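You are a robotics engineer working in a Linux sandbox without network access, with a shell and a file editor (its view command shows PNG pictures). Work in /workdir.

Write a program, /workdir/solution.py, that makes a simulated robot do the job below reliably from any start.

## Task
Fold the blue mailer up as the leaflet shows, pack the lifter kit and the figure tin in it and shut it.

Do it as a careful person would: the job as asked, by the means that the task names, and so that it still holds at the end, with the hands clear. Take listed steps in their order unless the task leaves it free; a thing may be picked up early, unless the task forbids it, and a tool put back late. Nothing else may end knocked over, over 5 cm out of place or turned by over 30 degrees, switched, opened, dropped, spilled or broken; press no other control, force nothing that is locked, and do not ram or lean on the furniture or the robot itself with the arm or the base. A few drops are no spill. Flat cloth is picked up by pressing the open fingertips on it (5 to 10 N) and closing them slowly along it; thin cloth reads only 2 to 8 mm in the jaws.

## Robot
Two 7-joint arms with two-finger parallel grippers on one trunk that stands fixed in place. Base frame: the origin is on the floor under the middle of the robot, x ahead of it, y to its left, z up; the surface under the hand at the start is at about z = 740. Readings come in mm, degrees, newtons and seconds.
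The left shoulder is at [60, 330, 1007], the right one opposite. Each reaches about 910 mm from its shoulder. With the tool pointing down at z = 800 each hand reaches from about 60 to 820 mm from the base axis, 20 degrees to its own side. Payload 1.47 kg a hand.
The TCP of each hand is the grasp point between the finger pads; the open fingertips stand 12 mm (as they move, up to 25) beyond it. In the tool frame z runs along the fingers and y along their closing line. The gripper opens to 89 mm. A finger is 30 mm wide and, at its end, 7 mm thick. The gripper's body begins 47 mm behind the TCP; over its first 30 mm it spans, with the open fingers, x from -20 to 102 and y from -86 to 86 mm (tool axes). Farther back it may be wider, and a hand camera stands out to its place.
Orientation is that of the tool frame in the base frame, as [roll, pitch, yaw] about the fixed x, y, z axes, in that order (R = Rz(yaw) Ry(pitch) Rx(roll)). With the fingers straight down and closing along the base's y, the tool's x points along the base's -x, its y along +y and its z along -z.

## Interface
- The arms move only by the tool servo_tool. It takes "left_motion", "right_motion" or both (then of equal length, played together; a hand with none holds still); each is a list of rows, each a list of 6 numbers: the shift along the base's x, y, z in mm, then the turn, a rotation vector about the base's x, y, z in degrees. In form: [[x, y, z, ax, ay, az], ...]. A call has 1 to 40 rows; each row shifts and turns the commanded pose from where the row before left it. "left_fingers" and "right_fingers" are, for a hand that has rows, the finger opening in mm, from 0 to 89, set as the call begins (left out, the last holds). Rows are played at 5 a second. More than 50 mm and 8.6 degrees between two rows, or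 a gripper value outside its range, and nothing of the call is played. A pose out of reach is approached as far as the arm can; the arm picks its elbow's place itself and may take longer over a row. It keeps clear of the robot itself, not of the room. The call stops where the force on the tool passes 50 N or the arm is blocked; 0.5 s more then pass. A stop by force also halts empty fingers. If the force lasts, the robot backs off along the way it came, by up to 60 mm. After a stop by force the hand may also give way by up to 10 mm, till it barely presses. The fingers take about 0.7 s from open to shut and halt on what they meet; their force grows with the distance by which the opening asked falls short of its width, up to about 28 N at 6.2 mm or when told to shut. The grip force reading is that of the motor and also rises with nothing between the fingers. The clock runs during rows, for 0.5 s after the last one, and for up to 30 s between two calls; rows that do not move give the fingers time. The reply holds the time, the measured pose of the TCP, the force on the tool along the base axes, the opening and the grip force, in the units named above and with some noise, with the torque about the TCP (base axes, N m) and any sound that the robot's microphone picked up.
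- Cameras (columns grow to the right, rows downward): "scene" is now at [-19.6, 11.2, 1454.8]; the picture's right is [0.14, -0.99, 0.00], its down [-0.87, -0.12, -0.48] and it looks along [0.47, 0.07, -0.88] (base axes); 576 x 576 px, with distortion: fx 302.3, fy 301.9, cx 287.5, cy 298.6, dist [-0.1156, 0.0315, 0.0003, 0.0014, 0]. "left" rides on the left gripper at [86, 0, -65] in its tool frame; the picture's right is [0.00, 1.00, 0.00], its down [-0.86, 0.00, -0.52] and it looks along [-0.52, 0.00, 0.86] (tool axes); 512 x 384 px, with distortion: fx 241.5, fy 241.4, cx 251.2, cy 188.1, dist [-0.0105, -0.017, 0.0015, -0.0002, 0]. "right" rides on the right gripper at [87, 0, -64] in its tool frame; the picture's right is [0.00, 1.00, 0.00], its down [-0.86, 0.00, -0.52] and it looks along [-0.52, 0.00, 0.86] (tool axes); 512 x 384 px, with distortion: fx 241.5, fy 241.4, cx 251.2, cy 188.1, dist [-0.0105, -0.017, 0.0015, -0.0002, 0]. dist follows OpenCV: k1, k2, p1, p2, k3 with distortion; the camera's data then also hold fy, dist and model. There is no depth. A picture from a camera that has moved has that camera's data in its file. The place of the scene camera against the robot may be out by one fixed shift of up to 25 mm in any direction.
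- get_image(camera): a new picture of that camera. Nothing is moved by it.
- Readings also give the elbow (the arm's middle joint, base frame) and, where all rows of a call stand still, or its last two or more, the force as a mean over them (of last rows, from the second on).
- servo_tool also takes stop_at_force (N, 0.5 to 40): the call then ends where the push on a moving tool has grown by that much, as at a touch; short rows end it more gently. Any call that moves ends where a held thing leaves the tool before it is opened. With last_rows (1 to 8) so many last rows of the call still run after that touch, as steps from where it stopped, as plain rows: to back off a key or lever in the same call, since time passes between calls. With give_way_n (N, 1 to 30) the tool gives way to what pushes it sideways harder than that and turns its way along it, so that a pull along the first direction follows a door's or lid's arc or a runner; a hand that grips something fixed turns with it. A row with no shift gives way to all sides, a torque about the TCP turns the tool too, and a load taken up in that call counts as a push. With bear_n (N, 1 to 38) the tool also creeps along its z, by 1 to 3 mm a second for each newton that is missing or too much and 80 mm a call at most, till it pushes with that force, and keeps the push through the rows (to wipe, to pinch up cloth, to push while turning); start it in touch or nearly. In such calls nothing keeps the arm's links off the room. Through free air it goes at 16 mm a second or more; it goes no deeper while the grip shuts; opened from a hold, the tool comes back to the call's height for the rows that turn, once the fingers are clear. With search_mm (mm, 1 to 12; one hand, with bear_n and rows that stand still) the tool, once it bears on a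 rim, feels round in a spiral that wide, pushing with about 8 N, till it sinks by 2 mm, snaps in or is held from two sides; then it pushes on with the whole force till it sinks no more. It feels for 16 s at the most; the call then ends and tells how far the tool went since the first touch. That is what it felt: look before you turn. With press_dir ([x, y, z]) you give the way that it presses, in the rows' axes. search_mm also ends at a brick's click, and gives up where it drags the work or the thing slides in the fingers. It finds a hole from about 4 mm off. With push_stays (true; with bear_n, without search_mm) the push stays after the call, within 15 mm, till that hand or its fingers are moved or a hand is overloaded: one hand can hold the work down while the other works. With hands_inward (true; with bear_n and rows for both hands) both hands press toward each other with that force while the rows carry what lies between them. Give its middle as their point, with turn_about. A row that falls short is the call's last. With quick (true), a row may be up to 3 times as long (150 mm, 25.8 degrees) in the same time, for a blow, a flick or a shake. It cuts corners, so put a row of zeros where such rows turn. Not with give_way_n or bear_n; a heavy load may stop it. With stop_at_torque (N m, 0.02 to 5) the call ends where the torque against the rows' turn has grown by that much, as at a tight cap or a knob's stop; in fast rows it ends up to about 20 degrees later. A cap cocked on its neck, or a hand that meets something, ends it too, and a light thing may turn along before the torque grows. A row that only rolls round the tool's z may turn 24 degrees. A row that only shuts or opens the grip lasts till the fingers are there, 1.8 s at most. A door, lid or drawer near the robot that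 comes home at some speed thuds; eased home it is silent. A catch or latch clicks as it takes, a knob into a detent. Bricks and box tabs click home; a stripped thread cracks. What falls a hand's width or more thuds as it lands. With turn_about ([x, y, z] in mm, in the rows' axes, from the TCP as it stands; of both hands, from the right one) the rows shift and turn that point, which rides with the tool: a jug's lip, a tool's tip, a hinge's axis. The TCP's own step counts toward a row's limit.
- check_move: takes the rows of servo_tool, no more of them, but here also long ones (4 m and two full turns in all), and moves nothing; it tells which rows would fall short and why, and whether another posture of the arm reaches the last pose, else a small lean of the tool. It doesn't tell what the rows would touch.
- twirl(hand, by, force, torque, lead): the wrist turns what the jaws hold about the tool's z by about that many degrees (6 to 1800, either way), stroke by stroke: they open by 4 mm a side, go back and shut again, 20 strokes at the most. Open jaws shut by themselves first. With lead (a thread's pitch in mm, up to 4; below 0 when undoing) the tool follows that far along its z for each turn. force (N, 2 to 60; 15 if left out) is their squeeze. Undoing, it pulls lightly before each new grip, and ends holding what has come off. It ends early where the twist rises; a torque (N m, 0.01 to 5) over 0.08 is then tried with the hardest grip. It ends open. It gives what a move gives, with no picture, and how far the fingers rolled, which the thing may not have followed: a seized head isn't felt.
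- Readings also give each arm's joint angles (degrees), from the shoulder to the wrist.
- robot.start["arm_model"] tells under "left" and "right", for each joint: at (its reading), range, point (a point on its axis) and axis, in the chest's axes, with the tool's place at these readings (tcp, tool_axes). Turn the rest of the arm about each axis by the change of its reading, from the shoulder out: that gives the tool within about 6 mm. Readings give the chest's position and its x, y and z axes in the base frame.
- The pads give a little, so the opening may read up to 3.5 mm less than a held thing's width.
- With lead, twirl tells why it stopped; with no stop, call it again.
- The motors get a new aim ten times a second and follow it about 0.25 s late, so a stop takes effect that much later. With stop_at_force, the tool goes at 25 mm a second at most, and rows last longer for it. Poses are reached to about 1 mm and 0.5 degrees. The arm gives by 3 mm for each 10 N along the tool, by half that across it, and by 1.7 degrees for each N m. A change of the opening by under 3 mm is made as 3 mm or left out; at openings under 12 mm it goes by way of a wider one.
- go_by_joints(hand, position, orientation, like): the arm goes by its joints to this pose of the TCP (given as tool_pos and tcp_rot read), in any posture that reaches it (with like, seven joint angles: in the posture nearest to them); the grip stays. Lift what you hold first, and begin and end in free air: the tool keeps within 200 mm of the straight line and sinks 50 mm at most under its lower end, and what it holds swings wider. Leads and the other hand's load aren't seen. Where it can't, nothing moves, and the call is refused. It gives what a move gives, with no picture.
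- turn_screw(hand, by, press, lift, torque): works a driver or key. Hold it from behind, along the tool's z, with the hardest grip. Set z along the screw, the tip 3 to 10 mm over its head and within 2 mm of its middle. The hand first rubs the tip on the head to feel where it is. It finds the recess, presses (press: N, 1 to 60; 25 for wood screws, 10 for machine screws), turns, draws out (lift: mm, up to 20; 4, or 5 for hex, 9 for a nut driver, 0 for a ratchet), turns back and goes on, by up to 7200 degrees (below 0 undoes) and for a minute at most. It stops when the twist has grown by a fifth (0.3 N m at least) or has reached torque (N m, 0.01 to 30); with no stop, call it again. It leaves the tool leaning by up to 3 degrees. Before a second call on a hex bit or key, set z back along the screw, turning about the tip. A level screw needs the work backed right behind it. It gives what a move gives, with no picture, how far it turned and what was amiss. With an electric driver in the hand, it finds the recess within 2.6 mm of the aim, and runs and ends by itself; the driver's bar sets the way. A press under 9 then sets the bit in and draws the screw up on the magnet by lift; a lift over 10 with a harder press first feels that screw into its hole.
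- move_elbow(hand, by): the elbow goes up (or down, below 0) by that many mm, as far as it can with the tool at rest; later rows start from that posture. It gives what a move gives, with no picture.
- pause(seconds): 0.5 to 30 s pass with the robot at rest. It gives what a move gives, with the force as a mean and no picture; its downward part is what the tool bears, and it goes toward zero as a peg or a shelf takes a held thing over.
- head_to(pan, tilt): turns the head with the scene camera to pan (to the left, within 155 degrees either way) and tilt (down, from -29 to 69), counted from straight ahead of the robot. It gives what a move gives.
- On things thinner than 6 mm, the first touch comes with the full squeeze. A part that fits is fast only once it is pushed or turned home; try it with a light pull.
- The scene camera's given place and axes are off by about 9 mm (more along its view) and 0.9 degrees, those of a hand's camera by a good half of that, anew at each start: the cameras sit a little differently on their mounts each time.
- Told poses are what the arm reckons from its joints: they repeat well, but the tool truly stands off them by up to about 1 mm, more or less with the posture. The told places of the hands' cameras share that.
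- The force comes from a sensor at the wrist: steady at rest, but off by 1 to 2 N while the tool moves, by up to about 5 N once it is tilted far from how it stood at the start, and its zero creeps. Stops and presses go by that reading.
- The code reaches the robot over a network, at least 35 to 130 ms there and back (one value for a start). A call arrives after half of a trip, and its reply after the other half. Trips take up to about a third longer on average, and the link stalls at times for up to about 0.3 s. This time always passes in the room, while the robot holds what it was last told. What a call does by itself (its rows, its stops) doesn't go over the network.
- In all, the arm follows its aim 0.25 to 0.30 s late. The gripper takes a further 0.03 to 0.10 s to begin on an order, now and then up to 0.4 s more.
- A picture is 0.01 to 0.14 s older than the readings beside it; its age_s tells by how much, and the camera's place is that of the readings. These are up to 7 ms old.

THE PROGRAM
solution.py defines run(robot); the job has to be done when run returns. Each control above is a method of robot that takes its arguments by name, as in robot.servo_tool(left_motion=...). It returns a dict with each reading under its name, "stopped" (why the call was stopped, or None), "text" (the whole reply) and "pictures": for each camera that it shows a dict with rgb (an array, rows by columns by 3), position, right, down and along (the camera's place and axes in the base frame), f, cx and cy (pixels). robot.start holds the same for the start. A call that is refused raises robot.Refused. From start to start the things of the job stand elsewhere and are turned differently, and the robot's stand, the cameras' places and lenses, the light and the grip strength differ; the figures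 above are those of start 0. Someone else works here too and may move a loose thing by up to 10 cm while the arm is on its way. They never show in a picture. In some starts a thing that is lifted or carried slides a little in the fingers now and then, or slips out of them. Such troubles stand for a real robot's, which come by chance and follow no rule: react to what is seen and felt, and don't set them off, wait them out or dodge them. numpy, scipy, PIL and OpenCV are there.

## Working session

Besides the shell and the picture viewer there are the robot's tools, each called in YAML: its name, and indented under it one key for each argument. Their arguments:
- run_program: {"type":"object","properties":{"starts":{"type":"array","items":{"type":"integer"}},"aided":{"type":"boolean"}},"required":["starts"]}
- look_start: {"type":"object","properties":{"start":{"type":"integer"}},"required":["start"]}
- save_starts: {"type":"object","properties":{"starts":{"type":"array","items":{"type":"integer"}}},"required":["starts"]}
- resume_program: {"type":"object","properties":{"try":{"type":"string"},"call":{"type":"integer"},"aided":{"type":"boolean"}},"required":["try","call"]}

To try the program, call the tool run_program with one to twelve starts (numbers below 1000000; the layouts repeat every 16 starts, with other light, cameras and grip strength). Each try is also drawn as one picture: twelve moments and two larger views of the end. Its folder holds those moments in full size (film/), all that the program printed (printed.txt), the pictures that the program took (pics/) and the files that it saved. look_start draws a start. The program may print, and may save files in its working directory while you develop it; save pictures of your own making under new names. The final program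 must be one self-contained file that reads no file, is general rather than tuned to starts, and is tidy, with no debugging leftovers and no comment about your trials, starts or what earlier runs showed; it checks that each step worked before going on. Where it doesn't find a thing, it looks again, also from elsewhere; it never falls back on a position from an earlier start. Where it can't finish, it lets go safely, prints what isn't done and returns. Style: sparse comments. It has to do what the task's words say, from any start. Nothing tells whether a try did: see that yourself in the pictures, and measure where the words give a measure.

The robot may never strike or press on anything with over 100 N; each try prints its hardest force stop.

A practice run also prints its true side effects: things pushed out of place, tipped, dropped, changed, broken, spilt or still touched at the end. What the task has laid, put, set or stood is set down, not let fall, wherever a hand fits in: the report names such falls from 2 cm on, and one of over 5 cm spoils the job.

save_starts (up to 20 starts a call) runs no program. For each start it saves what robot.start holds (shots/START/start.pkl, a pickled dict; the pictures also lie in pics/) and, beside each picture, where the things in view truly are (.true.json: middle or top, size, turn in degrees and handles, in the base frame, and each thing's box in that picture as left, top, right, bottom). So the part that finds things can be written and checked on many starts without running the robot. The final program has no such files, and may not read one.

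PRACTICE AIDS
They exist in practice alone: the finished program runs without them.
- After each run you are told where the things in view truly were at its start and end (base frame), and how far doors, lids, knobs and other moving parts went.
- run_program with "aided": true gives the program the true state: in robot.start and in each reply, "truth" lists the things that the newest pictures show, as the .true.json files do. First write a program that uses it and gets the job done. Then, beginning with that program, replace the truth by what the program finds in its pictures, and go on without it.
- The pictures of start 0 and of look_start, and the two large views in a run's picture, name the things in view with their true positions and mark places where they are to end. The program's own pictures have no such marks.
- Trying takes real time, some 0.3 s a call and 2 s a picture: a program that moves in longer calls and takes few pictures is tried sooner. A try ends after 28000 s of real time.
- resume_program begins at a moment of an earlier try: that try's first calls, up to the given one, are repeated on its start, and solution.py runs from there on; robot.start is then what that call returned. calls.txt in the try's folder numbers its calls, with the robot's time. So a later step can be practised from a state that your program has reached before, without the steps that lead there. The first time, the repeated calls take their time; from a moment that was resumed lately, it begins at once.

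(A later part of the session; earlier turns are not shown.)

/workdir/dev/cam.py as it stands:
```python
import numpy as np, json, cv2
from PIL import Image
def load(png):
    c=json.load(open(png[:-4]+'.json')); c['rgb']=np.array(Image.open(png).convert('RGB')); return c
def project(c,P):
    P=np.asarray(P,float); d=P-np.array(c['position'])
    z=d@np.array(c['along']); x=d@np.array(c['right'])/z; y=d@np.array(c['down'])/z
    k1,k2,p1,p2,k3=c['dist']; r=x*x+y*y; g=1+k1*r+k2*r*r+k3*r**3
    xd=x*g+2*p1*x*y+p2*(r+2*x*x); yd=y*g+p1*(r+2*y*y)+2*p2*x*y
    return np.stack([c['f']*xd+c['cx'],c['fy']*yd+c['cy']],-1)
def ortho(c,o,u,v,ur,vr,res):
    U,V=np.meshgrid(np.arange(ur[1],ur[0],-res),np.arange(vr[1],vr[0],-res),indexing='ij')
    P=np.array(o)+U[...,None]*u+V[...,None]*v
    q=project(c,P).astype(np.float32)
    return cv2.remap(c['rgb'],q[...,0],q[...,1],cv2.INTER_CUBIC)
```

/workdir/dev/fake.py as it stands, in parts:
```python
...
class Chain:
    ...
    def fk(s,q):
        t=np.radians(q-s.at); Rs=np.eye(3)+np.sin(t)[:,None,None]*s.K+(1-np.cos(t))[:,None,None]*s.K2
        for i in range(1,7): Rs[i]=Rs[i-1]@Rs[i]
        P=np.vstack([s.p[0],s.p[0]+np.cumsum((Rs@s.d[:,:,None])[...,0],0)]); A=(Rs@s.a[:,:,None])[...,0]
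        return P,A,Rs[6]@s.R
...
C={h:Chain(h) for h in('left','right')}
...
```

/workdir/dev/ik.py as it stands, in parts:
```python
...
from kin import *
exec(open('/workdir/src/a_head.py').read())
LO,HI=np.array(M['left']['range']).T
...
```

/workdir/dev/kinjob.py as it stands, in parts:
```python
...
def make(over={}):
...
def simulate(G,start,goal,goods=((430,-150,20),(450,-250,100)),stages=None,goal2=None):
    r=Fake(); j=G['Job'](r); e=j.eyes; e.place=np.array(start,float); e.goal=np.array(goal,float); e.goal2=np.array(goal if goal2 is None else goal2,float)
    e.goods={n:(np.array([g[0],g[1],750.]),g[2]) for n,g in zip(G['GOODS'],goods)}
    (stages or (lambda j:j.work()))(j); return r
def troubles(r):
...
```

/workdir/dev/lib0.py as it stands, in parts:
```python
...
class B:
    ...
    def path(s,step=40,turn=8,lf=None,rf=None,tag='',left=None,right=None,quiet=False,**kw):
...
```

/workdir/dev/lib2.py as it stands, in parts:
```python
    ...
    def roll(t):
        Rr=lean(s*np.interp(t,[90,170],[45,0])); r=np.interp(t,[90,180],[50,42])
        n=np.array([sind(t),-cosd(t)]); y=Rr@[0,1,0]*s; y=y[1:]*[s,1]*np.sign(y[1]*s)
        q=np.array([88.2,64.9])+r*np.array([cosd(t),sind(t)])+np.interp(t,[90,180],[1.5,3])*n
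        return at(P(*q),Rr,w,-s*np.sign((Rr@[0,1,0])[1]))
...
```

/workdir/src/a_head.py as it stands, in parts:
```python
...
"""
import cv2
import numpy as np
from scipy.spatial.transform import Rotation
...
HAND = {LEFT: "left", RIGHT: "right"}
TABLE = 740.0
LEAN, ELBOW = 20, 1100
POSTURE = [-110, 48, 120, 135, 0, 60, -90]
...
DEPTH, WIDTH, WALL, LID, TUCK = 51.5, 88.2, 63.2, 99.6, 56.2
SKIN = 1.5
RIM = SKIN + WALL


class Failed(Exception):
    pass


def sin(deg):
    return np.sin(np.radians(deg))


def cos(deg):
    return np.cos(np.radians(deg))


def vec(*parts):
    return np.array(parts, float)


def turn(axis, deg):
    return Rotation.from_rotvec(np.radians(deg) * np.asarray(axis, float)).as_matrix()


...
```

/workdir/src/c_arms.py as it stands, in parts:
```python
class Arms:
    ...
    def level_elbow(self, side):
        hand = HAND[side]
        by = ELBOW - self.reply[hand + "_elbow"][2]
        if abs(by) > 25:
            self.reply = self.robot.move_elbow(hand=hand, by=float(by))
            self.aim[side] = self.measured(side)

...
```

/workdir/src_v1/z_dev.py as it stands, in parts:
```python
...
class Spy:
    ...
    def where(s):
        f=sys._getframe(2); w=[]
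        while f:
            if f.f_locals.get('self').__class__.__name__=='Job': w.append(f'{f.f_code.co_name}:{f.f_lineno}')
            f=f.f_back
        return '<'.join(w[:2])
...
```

View /tmp/a.png

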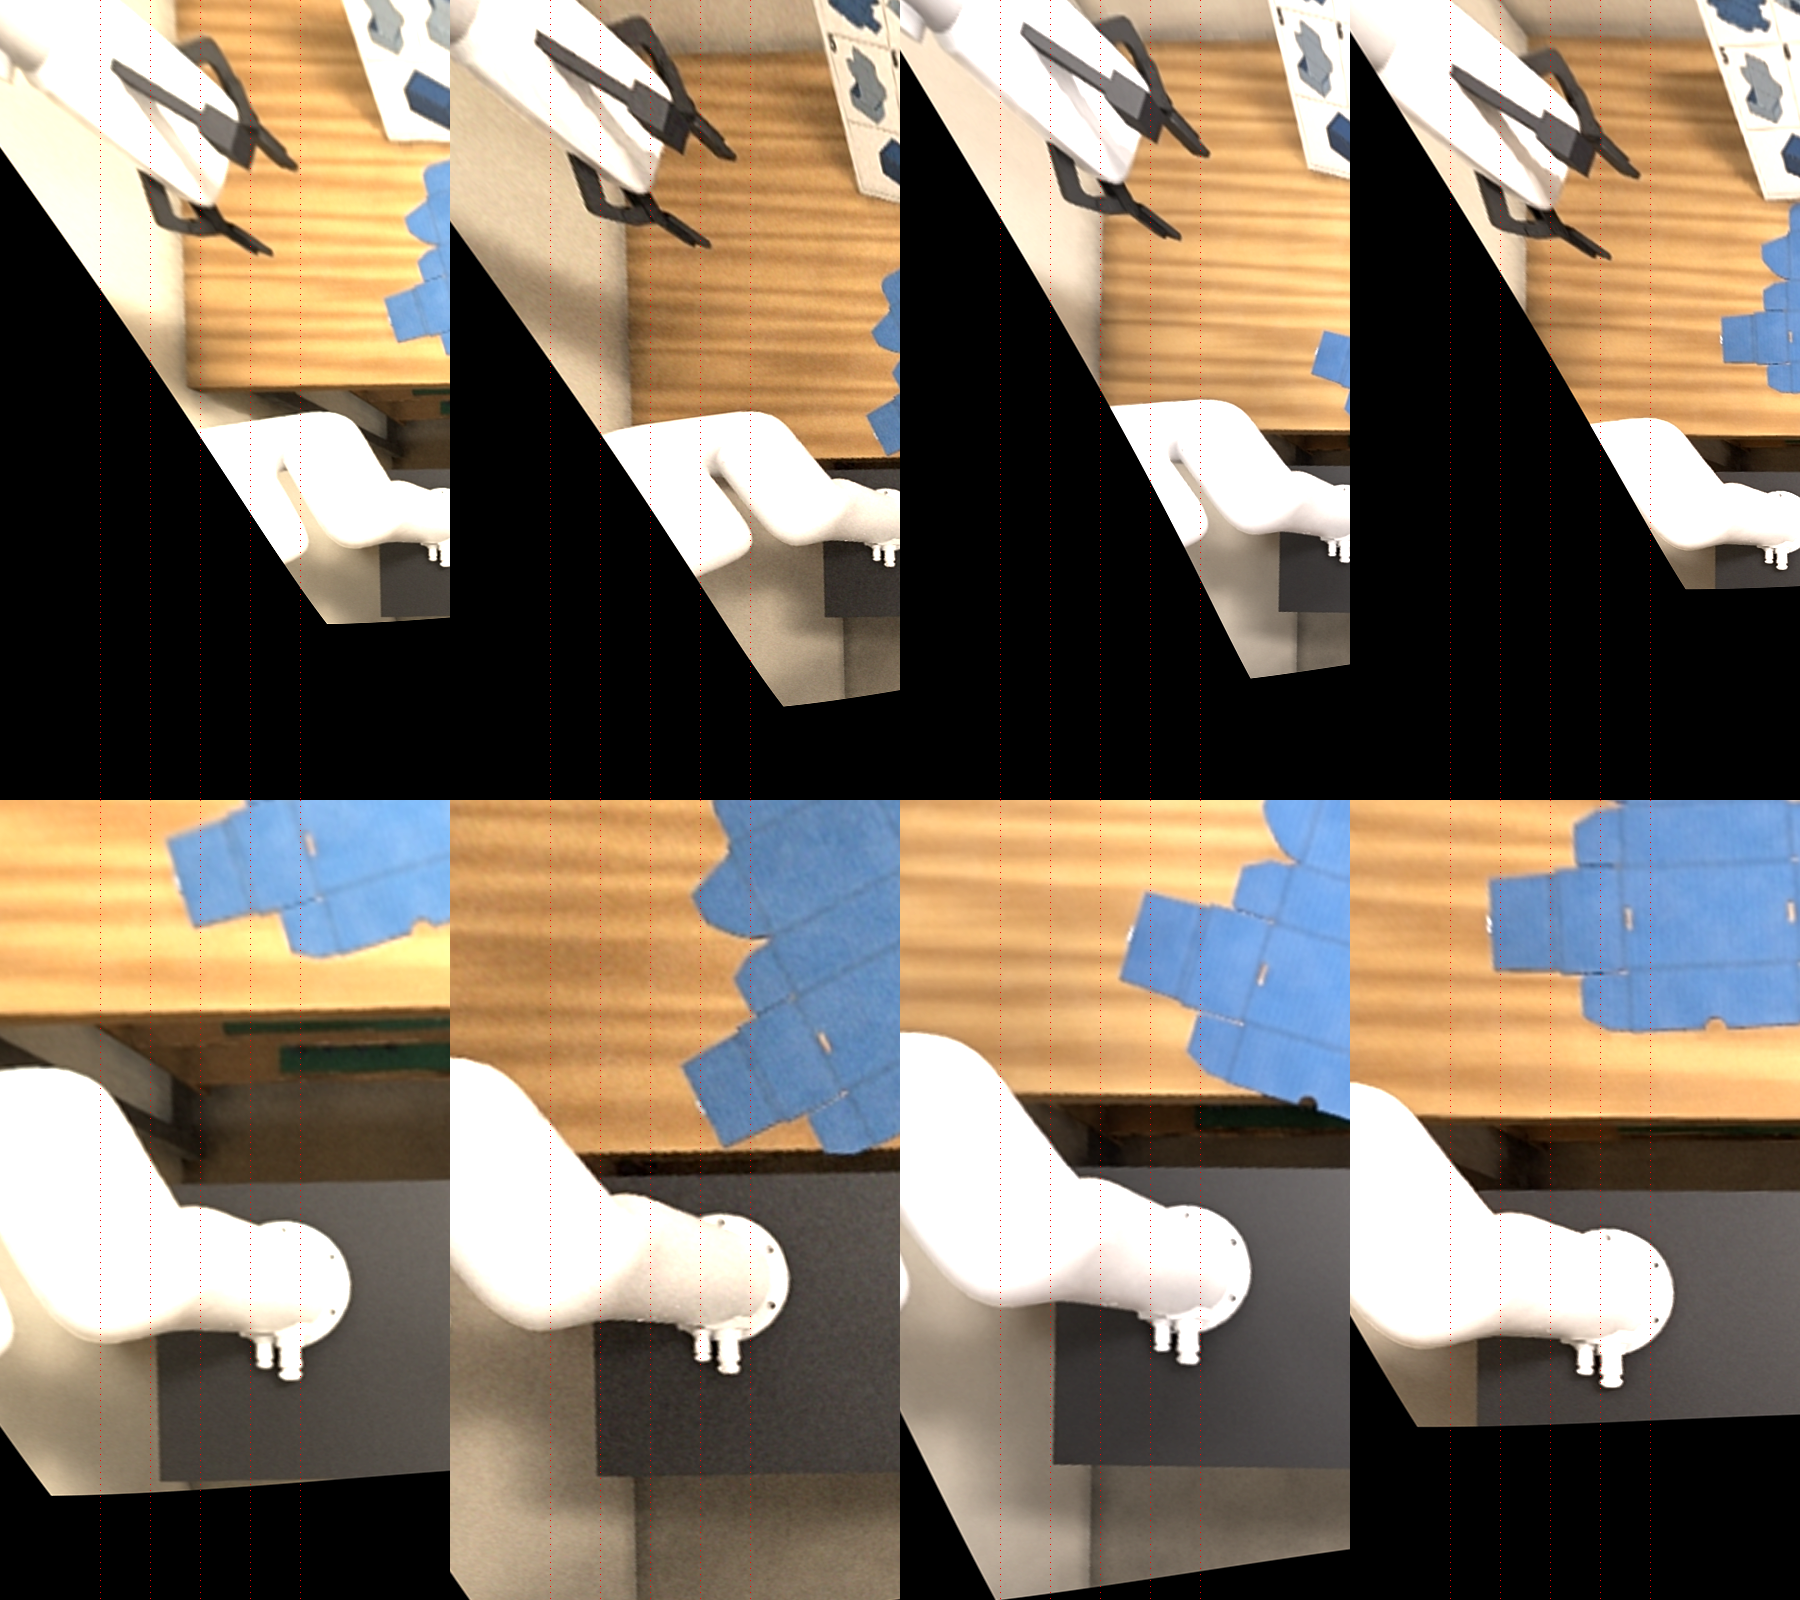

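```bash
cd /workdir; sed -i 's/^LEAN, ELBOW = 20, 1100/LEAN = 20\nELBOW = {LEFT: 1200, RIGHT: 1090}/' src/a_head.py; sed -i 's/by = ELBOW - self.reply/by = ELBOW[side] - self.reply/' src/c_arms.py; cat > dev/k5.py <<'E'
import sys; sys.path.insert(0,'/workdir/dev')
from kinjob import *
for EL in (1150,1200,1240,1280):
  G=make(dict(ELBOW={1:EL,-1:1090}))
  for s,p in [((303,73,3),(395,130,0)),((369,71,-26),(395,110,0)),((329,153,27),(380,240,0)),((523,218,16),(420,180,0))]:
    r=simulate(G,s,p); best={}
    for w,h,err,q,sw,gap,jump,el in r.log:
        if h=='left':
            P=C[h].fk(q)[0]; k=w.split(':')[0]; y=np.abs(P[1:4,1]).max()
            best[k]=max(best.get(k,0),round(y))
    T=troubles(r); agg={}
    for k,v in T.items():
        if k[0]=='l' or 'gap' in v: agg.setdefault(k.split(':')[0],set()).update(v)
    print(EL,p,sorted(best.items(),key=lambda t:-t[1])[:4],'minsw',round(min(l[4] for l in r.log if l[1]=='left' and 'survey' not in l[0])),'mingap',round(min(l[5] for l in r.log)),' '.join(f"{k}:{','.join(v)}" for k,v in agg.items()))
E
python3 dev/k5.py
```

```text
1150 (395, 130, 0) [('fold_flap', 628), ('roll_side', 625), ('hold_corner', 617), ('rest', 616)] minsw -14 mingap 195 l fold_front_wall:swivel l pin:swivel l rest:swivel
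1150 (395, 110, 0) [('fold_flap', 627), ('roll_side', 622), ('rest', 616), ('hold_corner', 615)] minsw -38 mingap 112 l fold_front_wall:gap,swivel r fold_front_wall:gap,swivel l pin:gap,swivel r lift_front_edge:gap,swivel l rest:swivel
1150 (380, 240, 0) [('fold_flap', 627), ('roll_side', 620), ('rest', 612), ('survey', 609)] minsw -13 mingap 200 l pin:swivel l rest:swivel,j1 l fold_flap:j7 l roll_side:j7
1150 (420, 180, 0) [('fold_flap', 628), ('roll_side', 624), ('rest', 623), ('hold_corner', 618)] minsw 22 mingap 203 
1200 (395, 130, 0) [('hold_corner', 625), ('rest', 623), ('fold_flap', 622), ('roll_side', 613)] minsw -8 mingap 201 l fold_front_wall:swivel l pin:swivel l rest:swivel l fold_flap:j7
1200 (395, 110, 0) [('hold_corner', 626), ('rest', 625), ('fold_flap', 620), ('roll_side', 614)] minsw -28 mingap 131 l fold_front_wall:swivel l pin:gap,swivel r lift_front_edge:gap,swivel l rest:swivel
1200 (380, 240, 0) [('fold_flap', 627), ('roll_side', 620), ('rest', 612), ('hold_corner', 607)] minsw -7 mingap 203 l fold_front_wall:swivel l pin:swivel l rest:swivel,j1 l fold_flap:j7 l roll_side:j7 l hold_corner:j7
1200 (420, 180, 0) [('fold_flap', 627), ('hold_corner', 625), ('rest', 624), ('roll_side', 619)] minsw 11 mingap 203 l fold_flap:j7 l roll_side:j7 l hold_corner:j7
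1240 (395, 130, 0) [('hold_corner', 625), ('rest', 623), ('fold_flap', 622), ('roll_side', 611)] minsw -17 mingap 203 l survey:j3 l fold_front_wall:swivel,j3 l pin:swivel l rest:SHORT,jump,swivel,j7,j3 l fold_back_wall:swivel,SHORT,jump,j7,j3 l fold_flap:j7 l roll_side:j7 l pinch:swivel l let_go:swivel l hold_corner:j7
1240 (395, 110, 0) [('hold_corner', 625), ('rest', 623), ('fold_flap', 616), ('roll_side', 611)] minsw -20 mingap 147 l fold_front_wall:swivel l pin:gap,swivel r lift_front_edge:gap,swivel l rest:swivel l fold_flap:j7 l roll_side:j7 l pinch:swivel l let_go:swivel l hold_corner:j7
1240 (380, 240, 0) [('fold_flap', 627), ('roll_side', 620), ('rest', 612), ('hold_corner', 607)] minsw -4 mingap 203 l fold_front_wall:swivel,j3 l pin:swivel l rest:swivel,j1 l fold_flap:j7 l roll_side:j7 l hold_corner:j7
1240 (420, 180, 0) [('fold_flap', 627), ('hold_corner', 625), ('rest', 624), ('roll_side', 618)] minsw 7 mingap 203 l fold_front_wall:swivel l fold_flap:j7 l roll_side:j7 l hold_corner:j7
1280 (395, 130, 0) [('hold_corner', 625), ('rest', 623), ('fold_flap', 622), ('roll_side', 611)] minsw -17 mingap 203 l survey:j3 l fold_front_wall:swivel,j3 l pin:swivel l rest:SHORT,jump,swivel,j7,j3 l fold_back_wall:swivel,SHORT,jump,j7,j3 l fold_flap:j7 l roll_side:swivel,j7 l pinch:swivel l hold_tuck:swivel l let_go:swivel l hold_corner:j7
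1280 (395, 110, 0) [('hold_corner', 625), ('rest', 623), ('fold_flap', 616), ('roll_side', 611)] minsw -7 mingap 166 l survey:j3 l fold_front_wall:swivel,j3 l pin:swivel,j3 l rest:j1,swivel,SHORT,j7,j3 l fold_back_wall:SHORT,jump,swivel,j7,j3 l pinch:j3,swivel,j1 l fold_ears:swivel l slide_to:swivel l let_go:swivel l fold_flap:j7 l roll_side:swivel,j7 l hold_tuck:swivel l hold_corner:j7
1280 (380, 240, 0) [('fold_flap', 627), ('roll_side', 620), ('rest', 612), ('hold_corner', 607)] minsw -8 mingap 203 l survey:j3 l fold_front_wall:swivel,j3 l pin:swivel l rest:swivel,j7,j1 l fold_back_wall:j1,swivel,SHORT,jump,j7,j3 l fold_flap:j7 l roll_side:j7 l hold_corner:j7
1280 (420, 180, 0) [('fold_flap', 627), ('hold_corner', 625), ('rest', 624), ('roll_side', 618)] minsw -33 mingap 152 l fold_front_wall:swivel l pin:gap,swivel r lift_front_edge:gap l rest:swivel l pinch:swivel l fold_ears:swivel l slide_to:swivel l let_go:swivel l fold_flap:j7 l roll_side:j7 l hold_corner:j7
```

```bash
cd /workdir; sed -i 's/^LEAN = 20/LEAN, ELBOW = 20, 1100/; /^ELBOW = {/d' src/a_head.py; sed -i 's/by = ELBOW\[side\] - self.reply/by = ELBOW - self.reply/' src/c_arms.py; python3 - <<'E'
import sys,glob,pickle; sys.path.insert(0,'dev')
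from cam import *
R=pickle.load(open('runs/050_start11/rec.pkl','rb')); P=sorted(glob.glob('runs/050_start11/pics/*.png'))[3:]
for i,(r,p) in enumerate(zip(R,P)):
    if r['cam']=='scene': print(i,p[-13:],r['where'])
idx=[16,17,18,40,41,42,64,65,66,91,92,93]
def get(i):
    a=np.array(Image.open(P[i]).convert('RGB'))
    return a if a.shape[0]==384 else cv2.resize(a[150:342,150:406],None,fx=2,fy=2,interpolation=cv2.INTER_CUBIC)
S=[i for i,r in enumerate(R) if r['cam']=='scene' and R[i-2]['cam']=='left']
rows=[np.hstack([get(i-2),get(i-1),get(i)]) for i in (S[3],S[9],S[17],S[-1])]
Image.fromarray(np.vstack(rows)).save('/tmp/a.png')
E
```

```text
0 005_scene.png survey:309<work:609
9 028_scene.png look:272<look:677
12 032_scene.png look:272<look:677
15 051_scene.png look:272<look:677
18 065_scene.png look:272<look:677
21 069_scene.png look:272<look:677
24 084_scene.png look:272<look:677
27 100_scene.png look:272<look:677
30 106_scene.png look:272<look:677
33 126_scene.png look:272<look:677
36 132_scene.png look:272<look:677
39 138_scene.png look:272<look:677
42 157_scene.png look:272<look:677
45 163_scene.png look:272<look:677
48 170_scene.png look:272<look:677
51 194_scene.png look:272<look:677
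54 203_scene.png look:272<look:677
57 210_scene.png look:272<look:677
60 237_scene.png look:272<look:677
63 248_scene.png look:272<look:677
66 254_scene.png look:272<look:677
69 261_scene.png look:272<look:677
72 271_scene.png look:272<look:677
75 290_scene.png look:272<look:677
77 292_scene.png pack:532<work:626
79 295_scene.png pack:538<work:626
81 298_scene.png pack:538<work:626
84 304_scene.png look:272<look:677
87 313_scene.png look:272<look:677
89 315_scene.png pack:532<work:627
91 318_scene.png pack:538<work:627
93 321_scene.png pack:538<work:627
96 327_scene.png look:272<look:677
99 336_scene.png look:272<look:677
102 344_scene.png look:272<look:677
105 352_scene.png look:272<look:677
108 372_scene.png look:272<look:677
```

View /tmp/a.png

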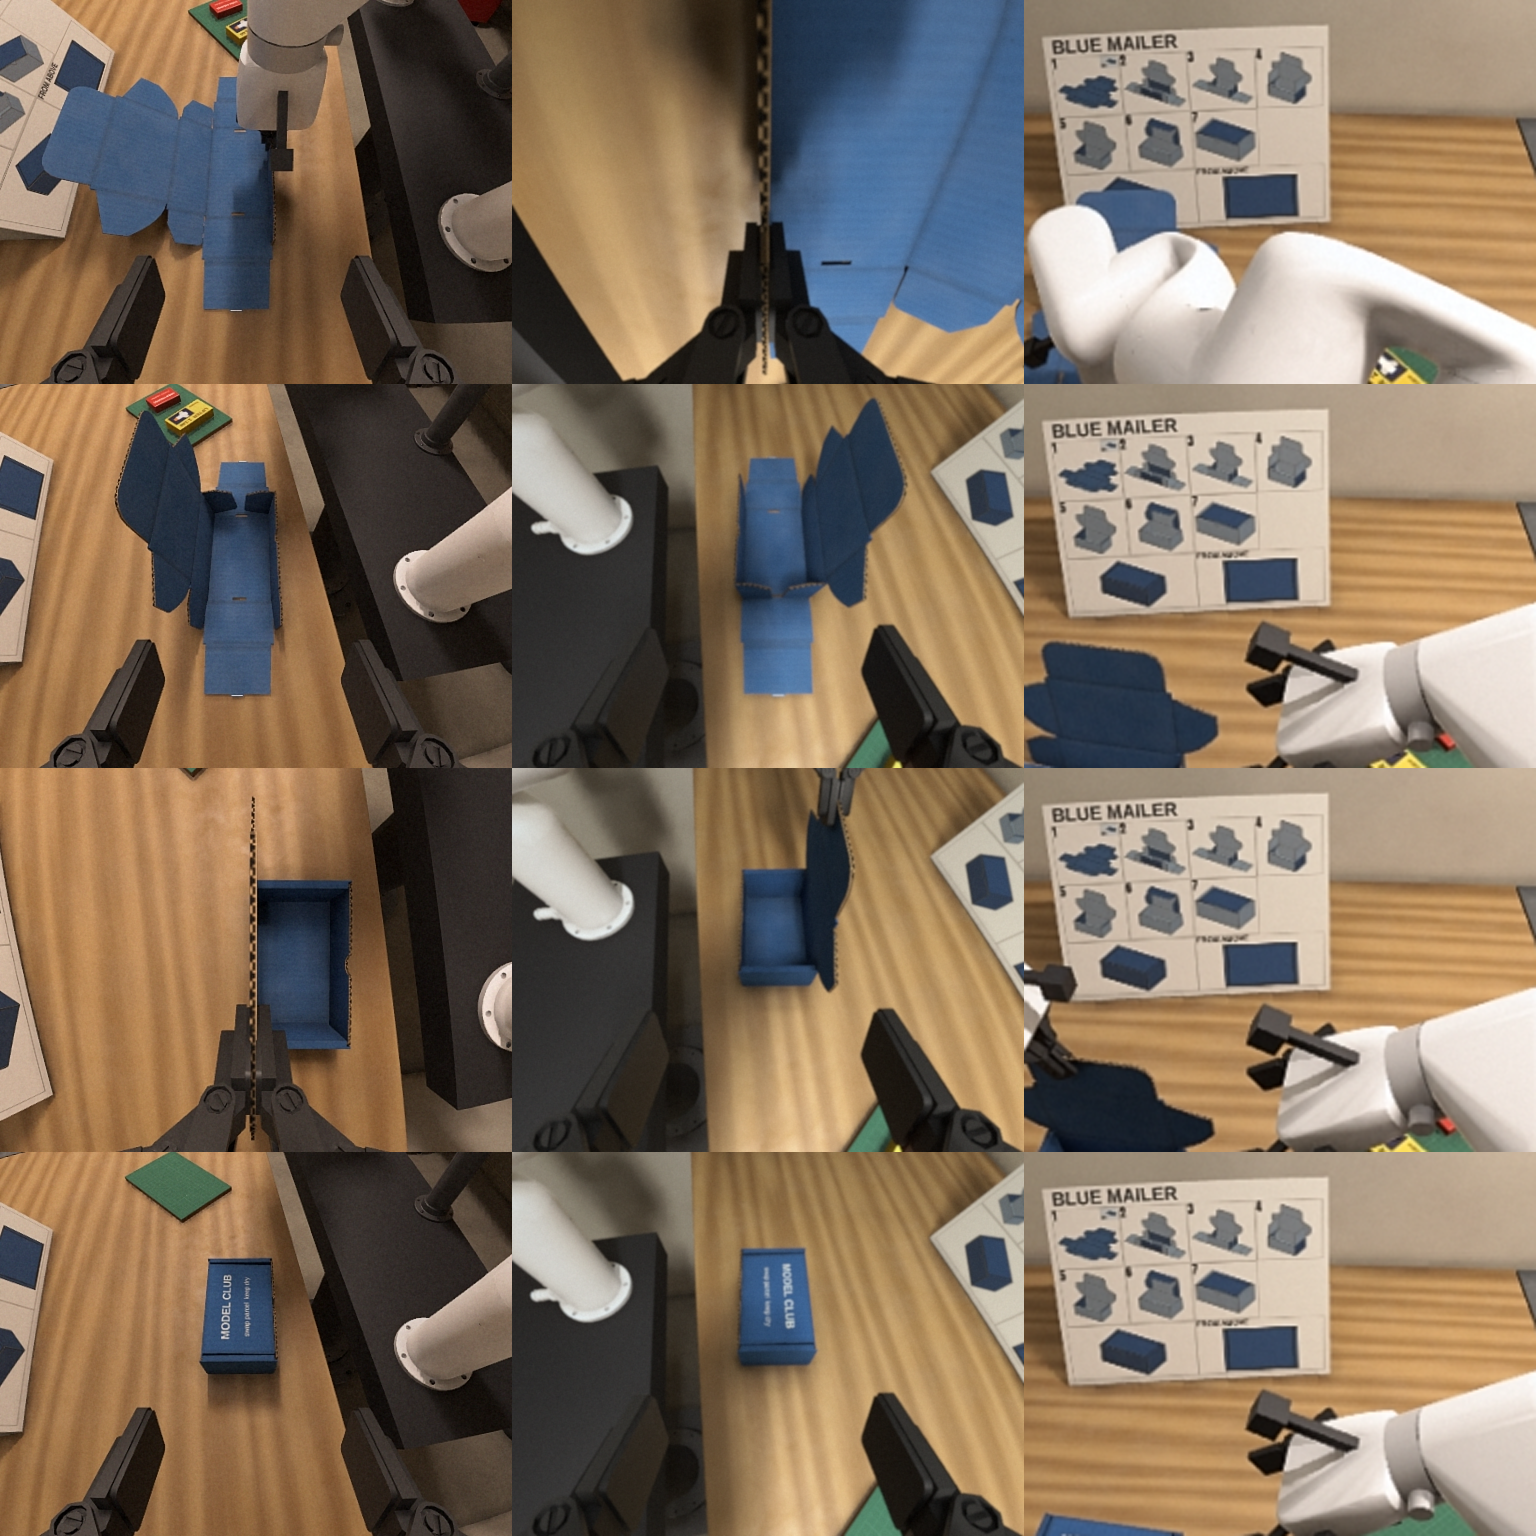

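```bash
cd /workdir; cat > src/b_model.py <<'E'
def cut_out():
    """Per hinge: the panel it hangs on, the way outward and the flat outline, beginning at the crease."""
    def mirrored(*half):
        return [(half[0][0], -half[0][1]), *half, *[(u, -v) for u, v in half[:0:-1]]]

    def strip(side, *half):
        return [(u, side * v) for v, u in mirrored(*half)]

    fold, end = DEPTH + WALL, DEPTH + WALL + LID
    notch = [(-fold + 11 * cos(a), 11 * sin(a)) for a in (90, 55, 20)]
    corner = [(end + TUCK - 18 + 18 * sin(a), 54 + 18 * cos(a)) for a in (0, 30, 60, 90)]
    panels = {"floor": (None, -U, mirrored((DEPTH, WIDTH), (-DEPTH, WIDTH))),
              "front": ("floor", -U, mirrored((-DEPTH, 85), (-fold, 85), *notch)),
              "back": (None, U, mirrored((DEPTH, 85), (fold, 85))),
              "lid": ("back", U, mirrored((fold, 77), (end, 77))),
              "tuck": ("lid", U, mirrored((end, 72), *corner))}
    ear = (111, 85), (54, 85), (54, 132.5), (96, 132.5), (111, 108)
    wing = (207, 77), (116, 77), (116, 82), (121, 102), (136, 121), (158, 132), (187, 132)
    for side in HAND:
        out = side * V
        panels["ear", side, -1] = "front", out, [(-u, side * v) for u, v in ear]
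        panels["ear", side, 1] = "back", out, [(u, side * v) for u, v in ear]
        panels["wing", side] = "lid", out, [(u, side * v) for u, v in wing]
        panels["outer", side] = "floor", out, strip(side, (WIDTH, 53), (151.6, 53))
        panels["top", side] = ("outer", side), out, strip(side, (151.6, 53), (158.2, 53))
        panels["inner", side] = ("top", side), out, strip(side, (158.2, 49), (219.5, 46))
    return panels


class Card:
    """The mailer as hinged panels, with points along their edges."""

    def __init__(self):
        panels = cut_out()
        self.names = list(panels)
        self.parents = [self.names.index(parent) if parent else -1 for parent, _, _ in panels.values()]
        self.axes = np.array([np.cross(out, Z) for _, out, _ in panels.values()])
        self.outlines = [np.c_[outline, np.full(len(outline), SKIN)] for _, _, outline in panels.values()]
        self.pivots = np.array([outline[0] for outline in self.outlines])
        self.carries = np.eye(len(panels) + 1)
        self.chart = np.full((1200, 1200), -1, np.int8)
        edges = []
        for k, outline in enumerate(self.outlines):
            self.carries[k] += self.carries[self.parents[k]] * (self.parents[k] >= 0)
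            cv2.fillPoly(self.chart, [np.int32(np.round(outline[:, 1::-1] * 2 + 600))], k)
            way = np.sign(cv2.contourArea(np.float32(outline[:, :2]), True))
            for a, b in zip(outline, np.roll(outline, -1, 0)):
                length = np.linalg.norm(b - a)
                count = max(1, round(length / 6))
                edges += [(k, *(a + (b - a) * (i + 0.5) / count), *(way * (b - a) / length)) for i in range(count)]
        edges = np.array(edges)
        self.panel, self.points, self.tangents = edges[:, 0].astype(int), edges[:, 1:4], edges[:, 4:]
        self.cut = self.panel_at(self.points + 0.8 * np.cross(self.tangents, Z)) < 0

    def panel_at(self, points):
        cell = np.clip(points[..., :2] * 2 + 600.5, 0, 1199).astype(int)
        return self.chart[cell[..., 0], cell[..., 1]]

    def fold(self, state):
        """The rotation and shift of each panel, for a state of x, y, yaw and the hinge angles."""
        turns = Rotation.from_rotvec(self.axes * state[3:, None], degrees=True).as_matrix()
        rotations, shifts = np.empty((len(turns) + 1, 3, 3)), np.empty((len(turns) + 1, 3))
        rotations[-1], shifts[-1] = turn(Z, state[2]), (*state[:2], TABLE)
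        for k, (parent, pivot) in enumerate(zip(self.parents, self.pivots)):
            rotations[k] = rotations[parent] @ turns[k]
            shifts[k] = shifts[parent] + (rotations[parent] - rotations[k]) @ pivot
        return rotations[:-1], shifts[:-1]

    def nearest(self, folded, eye, points):
        """Where the rays from the eye first meet card, with the points at 1."""
        rotations, shifts = folded
        start, rays = (eye - shifts)[:, None] @ rotations, (points - eye) @ rotations
        share = (SKIN - start[..., 2]) / (rays[..., 2] + 1e-9)
        hit = self.panel_at(start + share[..., None] * rays) == np.arange(len(shifts))[:, None]
        return np.where(hit & (share > 0), share, np.inf).min(0)

    def edges(self, folded, eye, margin):
        """The points where blue ends as seen from the eye: place, tangent, way out, panel and whether on the outline."""
        rotations, shifts = (part[self.panel] for part in folded)
        points = np.einsum("nij,nj->ni", rotations, self.points) + shifts
        tangents, normals = np.einsum("nij,nj->ni", rotations, self.tangents), rotations[:, :, 2]
        sight = unit(eye - points)
        facing = np.sign(dot(normals, sight))[:, None]
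        out = unit(np.cross(tangents, sight)) * facing
        points += SKIN * np.where(self.cut[:, None], normals * facing, out)
        tan = self.cut & (dot(np.cross(tangents, normals), sight) > 0.25 * margin)
        outline = np.isinf(self.nearest(folded, eye, points + margin * out))
        keep = np.flatnonzero((tan | outline) & (np.abs(dot(tangents, sight)) < 0.95))
        keep = keep[self.nearest(folded, eye, points[keep]) > 0.997]
        keep = keep[np.isfinite(self.nearest(folded, eye, points[keep] - margin * out[keep]))]
        return points[keep], tangents[keep], out[keep], self.panel[keep], outline[keep]


class View:
    """A picture. `mount` corrects its camera: a shift and a turn in its own axes, and how far edges bleed."""

    def __init__(self, camera, picture, mount, tint):
        self.camera, self.picture, self.mount = camera, picture, mount
        self.rgb = cv2.GaussianBlur(np.float32(picture["rgb"]), (0, 0), 0.7)
        red, green, blue = np.moveaxis(self.rgb, 2, 0)
        self.tint = (red + green + 4) / (2 * blue + 4)
        self.layers = np.dstack([(red + green) / 2 - tint * blue, self.tint < tint + 0.22, red > 1.5 * blue + 15])
        self.layers = np.float32(self.layers)

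    def pose(self):
        axes = np.array([self.picture[name] for name in ("right", "down", "along")]).T
        return self.picture["position"] + axes @ self.mount[:3], axes @ turn(self.mount[3:6], 1)

    def project(self, points):
        eye, axes = self.pose()
        x, y, z = np.moveaxis((points - eye) @ axes, -1, 0)
        x, y = np.clip([x, y] / np.maximum(z, 1), -1.6, 1.6)
        k1, k2, p1, p2, k3 = self.picture["dist"]
        square = x * x + y * y
        gain = 1 + square * (k1 + square * (k2 + square * k3)) + 2 * (p1 * y + p2 * x)
        return np.stack([self.picture["f"] * (x * gain + p2 * square) + self.picture["cx"],
                         self.picture["fy"] * (y * gain + p1 * square) + self.picture["cy"]], -1)

    def from_above(self, image, height=TABLE):
        return sample(image, self.project(GRID + height * Z))

    def match(self, card, folded, reach):
        """Seeks each edge of the model within `reach` pixels; a point is against the model if its colours are wrong."""
        eye = self.pose()[0]
        margin = 2.2 * np.linalg.norm(eye - folded[1][0]) / self.picture["f"]
        points, tangents, out, panel, outline = card.edges(folded, eye, margin)
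        pixels = self.project(points)
        across = unit(self.project(points + tangents) - pixels) @ [[0, 1], [-1, 0]]
        gain = dot(self.project(points + out) - pixels, across)
        across *= np.sign(gain)[:, None]
        steps = np.arange(-reach - 2.5, reach + 2.6, 0.5)
        line = pixels[:, None] + steps[:, None] * across[:, None]
        pale, blue, wood = np.moveaxis(sample(self.layers, line), -1, 0)
        rise = pale[:, 6:-2] - pale[:, 2:-6]
        middle, before, after = rise[:, 1:-1], rise[:, :-2], rise[:, 2:]
        peak = (middle >= before) & (middle > after) & (middle > 7) & (blue[:, :-10] > 0.5)
        offsets = steps[5:-5] + 0.25 * (after - before) / np.maximum(2 * middle - before - after, 1e-6) - self.mount[6]
        merit = peak * np.minimum(middle / 25, 1) / (1 + (2 * offsets / reach) ** 2)
        best = np.arange(len(points)), merit.argmax(1)
        centre = len(steps) // 2
        against = (wood[:, centre - 5] > 0.5) | outline & (blue[:, centre + 5] > 0.5)
        return Match(points, out * np.abs(gain)[:, None], panel, offsets[best] * peak[best], merit[best], against)


E
python3 - <<'E'
p='/workdir/src/a_head.py'; s=open(p).read()
s=s.replace("import cv2\n","from collections import namedtuple\n\nimport cv2\n")
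s=s.replace('''RIM = SKIN + WALL
''','''RIM = SKIN + WALL
GOODS = {"lifter kit": (100, 52, 19), "figure tin": (70, 44, 17)}

# The table from above, in cells of 4 mm.
CELL, CORNER = 4, np.array([60, -640, 0])
GRID = CORNER + CELL * np.moveaxis(np.mgrid[:230, :330, :1], 0, -1)[:, :, 0]

Match = namedtuple("Match", "points gain panel offset merit against")
''')
s=s.replace('''def turn(axis''','''def dot(a, b):
    return (a * b).sum(-1)


def unit(vectors):
    return vectors / (np.linalg.norm(vectors, axis=-1, keepdims=True) + 1e-9)


def sample(image, pixels):
    if not pixels.size:
        return np.zeros(pixels.shape[:2] + image.shape[2:])
    return cv2.remap(image, np.float32(pixels), None, cv2.INTER_LINEAR)


def turn(axis''')
open(p,'w').write(s)
E
cat > dev/vis.py <<'E'
import sys,glob,pickle,json,time; sys.path.insert(0,'/workdir/dev')
from cam import load, Image
import os
for n in ('a_head','b_model','b_eyes'):
    if os.path.exists(f'/workdir/src/{n}.py'): exec(compile(open(f'/workdir/src/{n}.py').read(),n,'exec'))
np.set_printoptions(precision=1,suppress=True,linewidth=220)
def truth_name(h):
    if isinstance(h,str): return {'front':'front wall','back':'back wall','lid':'lid','tuck':'tuck flap','floor':'blue mailer'}[h]
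    s=HAND[h[1]]
    if h[0]=='ear': return f"{s} {'back' if h[2]>0 else 'front'} ear"
    return s+' '+{'outer':'outer wall','top':'wall top','inner':'inner wall','wing':'lid wing'}[h[0]]
def short(h): return h if isinstance(h,str) else h[0][:3]+'LR'[h[1]<0]+('' if len(h)<3 else 'bf'[h[2]<0])
def run_data(r):
    R=pickle.load(open(f'/workdir/runs/{r}/rec.pkl','rb')); P=[p for p in sorted(glob.glob(f'/workdir/runs/{r}/pics/*.png')) if '/000_' not in p]
    for a,p in zip(R,P): a['png']=p
    return R
def true_state(card,recs,old=None):
    T={}
    for r in recs: T.update(r['truth'])
    s=np.zeros(3+len(card.names)) if old is None else old.copy()
    if 'blue mailer' in T: m=T['blue mailer']; s[:3]=*m['centre'][:2],m['yaw']+90
    for i,h in enumerate(card.names):
        if h!='floor' and truth_name(h) in T: s[3+i]=T[truth_name(h)]['now']
    return s
def draw(view,card,state,reach=3,z=3,size=None):
    m=view.match(card,card.fold(state),reach); px=view.project(m.points)
    im=cv2.resize(np.uint8(255*(np.float32(view.picture['rgb'])/255)**0.7),None,fx=z,fy=z,interpolation=cv2.INTER_CUBIC)
    for p,mer,ag,o in zip(px,m.merit,m.against,m.offset):
        cv2.circle(im,tuple(np.int32(np.round(((p+0.5)*z-0.5)*8))),10,(255,0,255) if ag else (255,0,0) if mer==0 else (0,255,0) if abs(o)<0.8 else (255,255,0),-1,cv2.LINE_AA,3)
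    if size:
        c=(view.project(vec(*state[:2],TABLE+40)+turn(Z,state[2])@vec(40,0,0))+0.5)*z
        im=cv2.getRectSubPix(im,size,tuple(np.clip(c,0,[im.shape[1],im.shape[0]])))
    return im
E
python3 - <<'E'
exec(open('/workdir/dev/vis.py').read())
card=Card(); print(len(card.points),card.cut.mean())
R=run_data('050_start11'); s=None; rows=[]
for i in (9,36,69,108):
    s=true_state(card,R[:i+1]); row=[]
    for r in R[i-2:i+1]:
        v=View(r['cam'],load(r['png']),np.zeros(7),0.55); t=time.time(); m=v.match(card,card.fold(s),4); print(len(m.points),round(time.time()-t,4),end='; ')
        row.append(draw(v,card,s,z=2 if r['cam']!='scene' else 2,size=(600,460)))
    rows.append(np.hstack(row))
Image.fromarray(np.vstack(rows)).save('/tmp/a.png')
E
```

```text
915 0.3158469945355191
288 0.0021; 288 0.0018; 282 0.0017; 247 0.0017; 282 0.0017; 319 0.002; 206 0.0018; 252 0.0018; 299 0.0021; 249 0.002; 257 0.0019; 257 0.002; 
```

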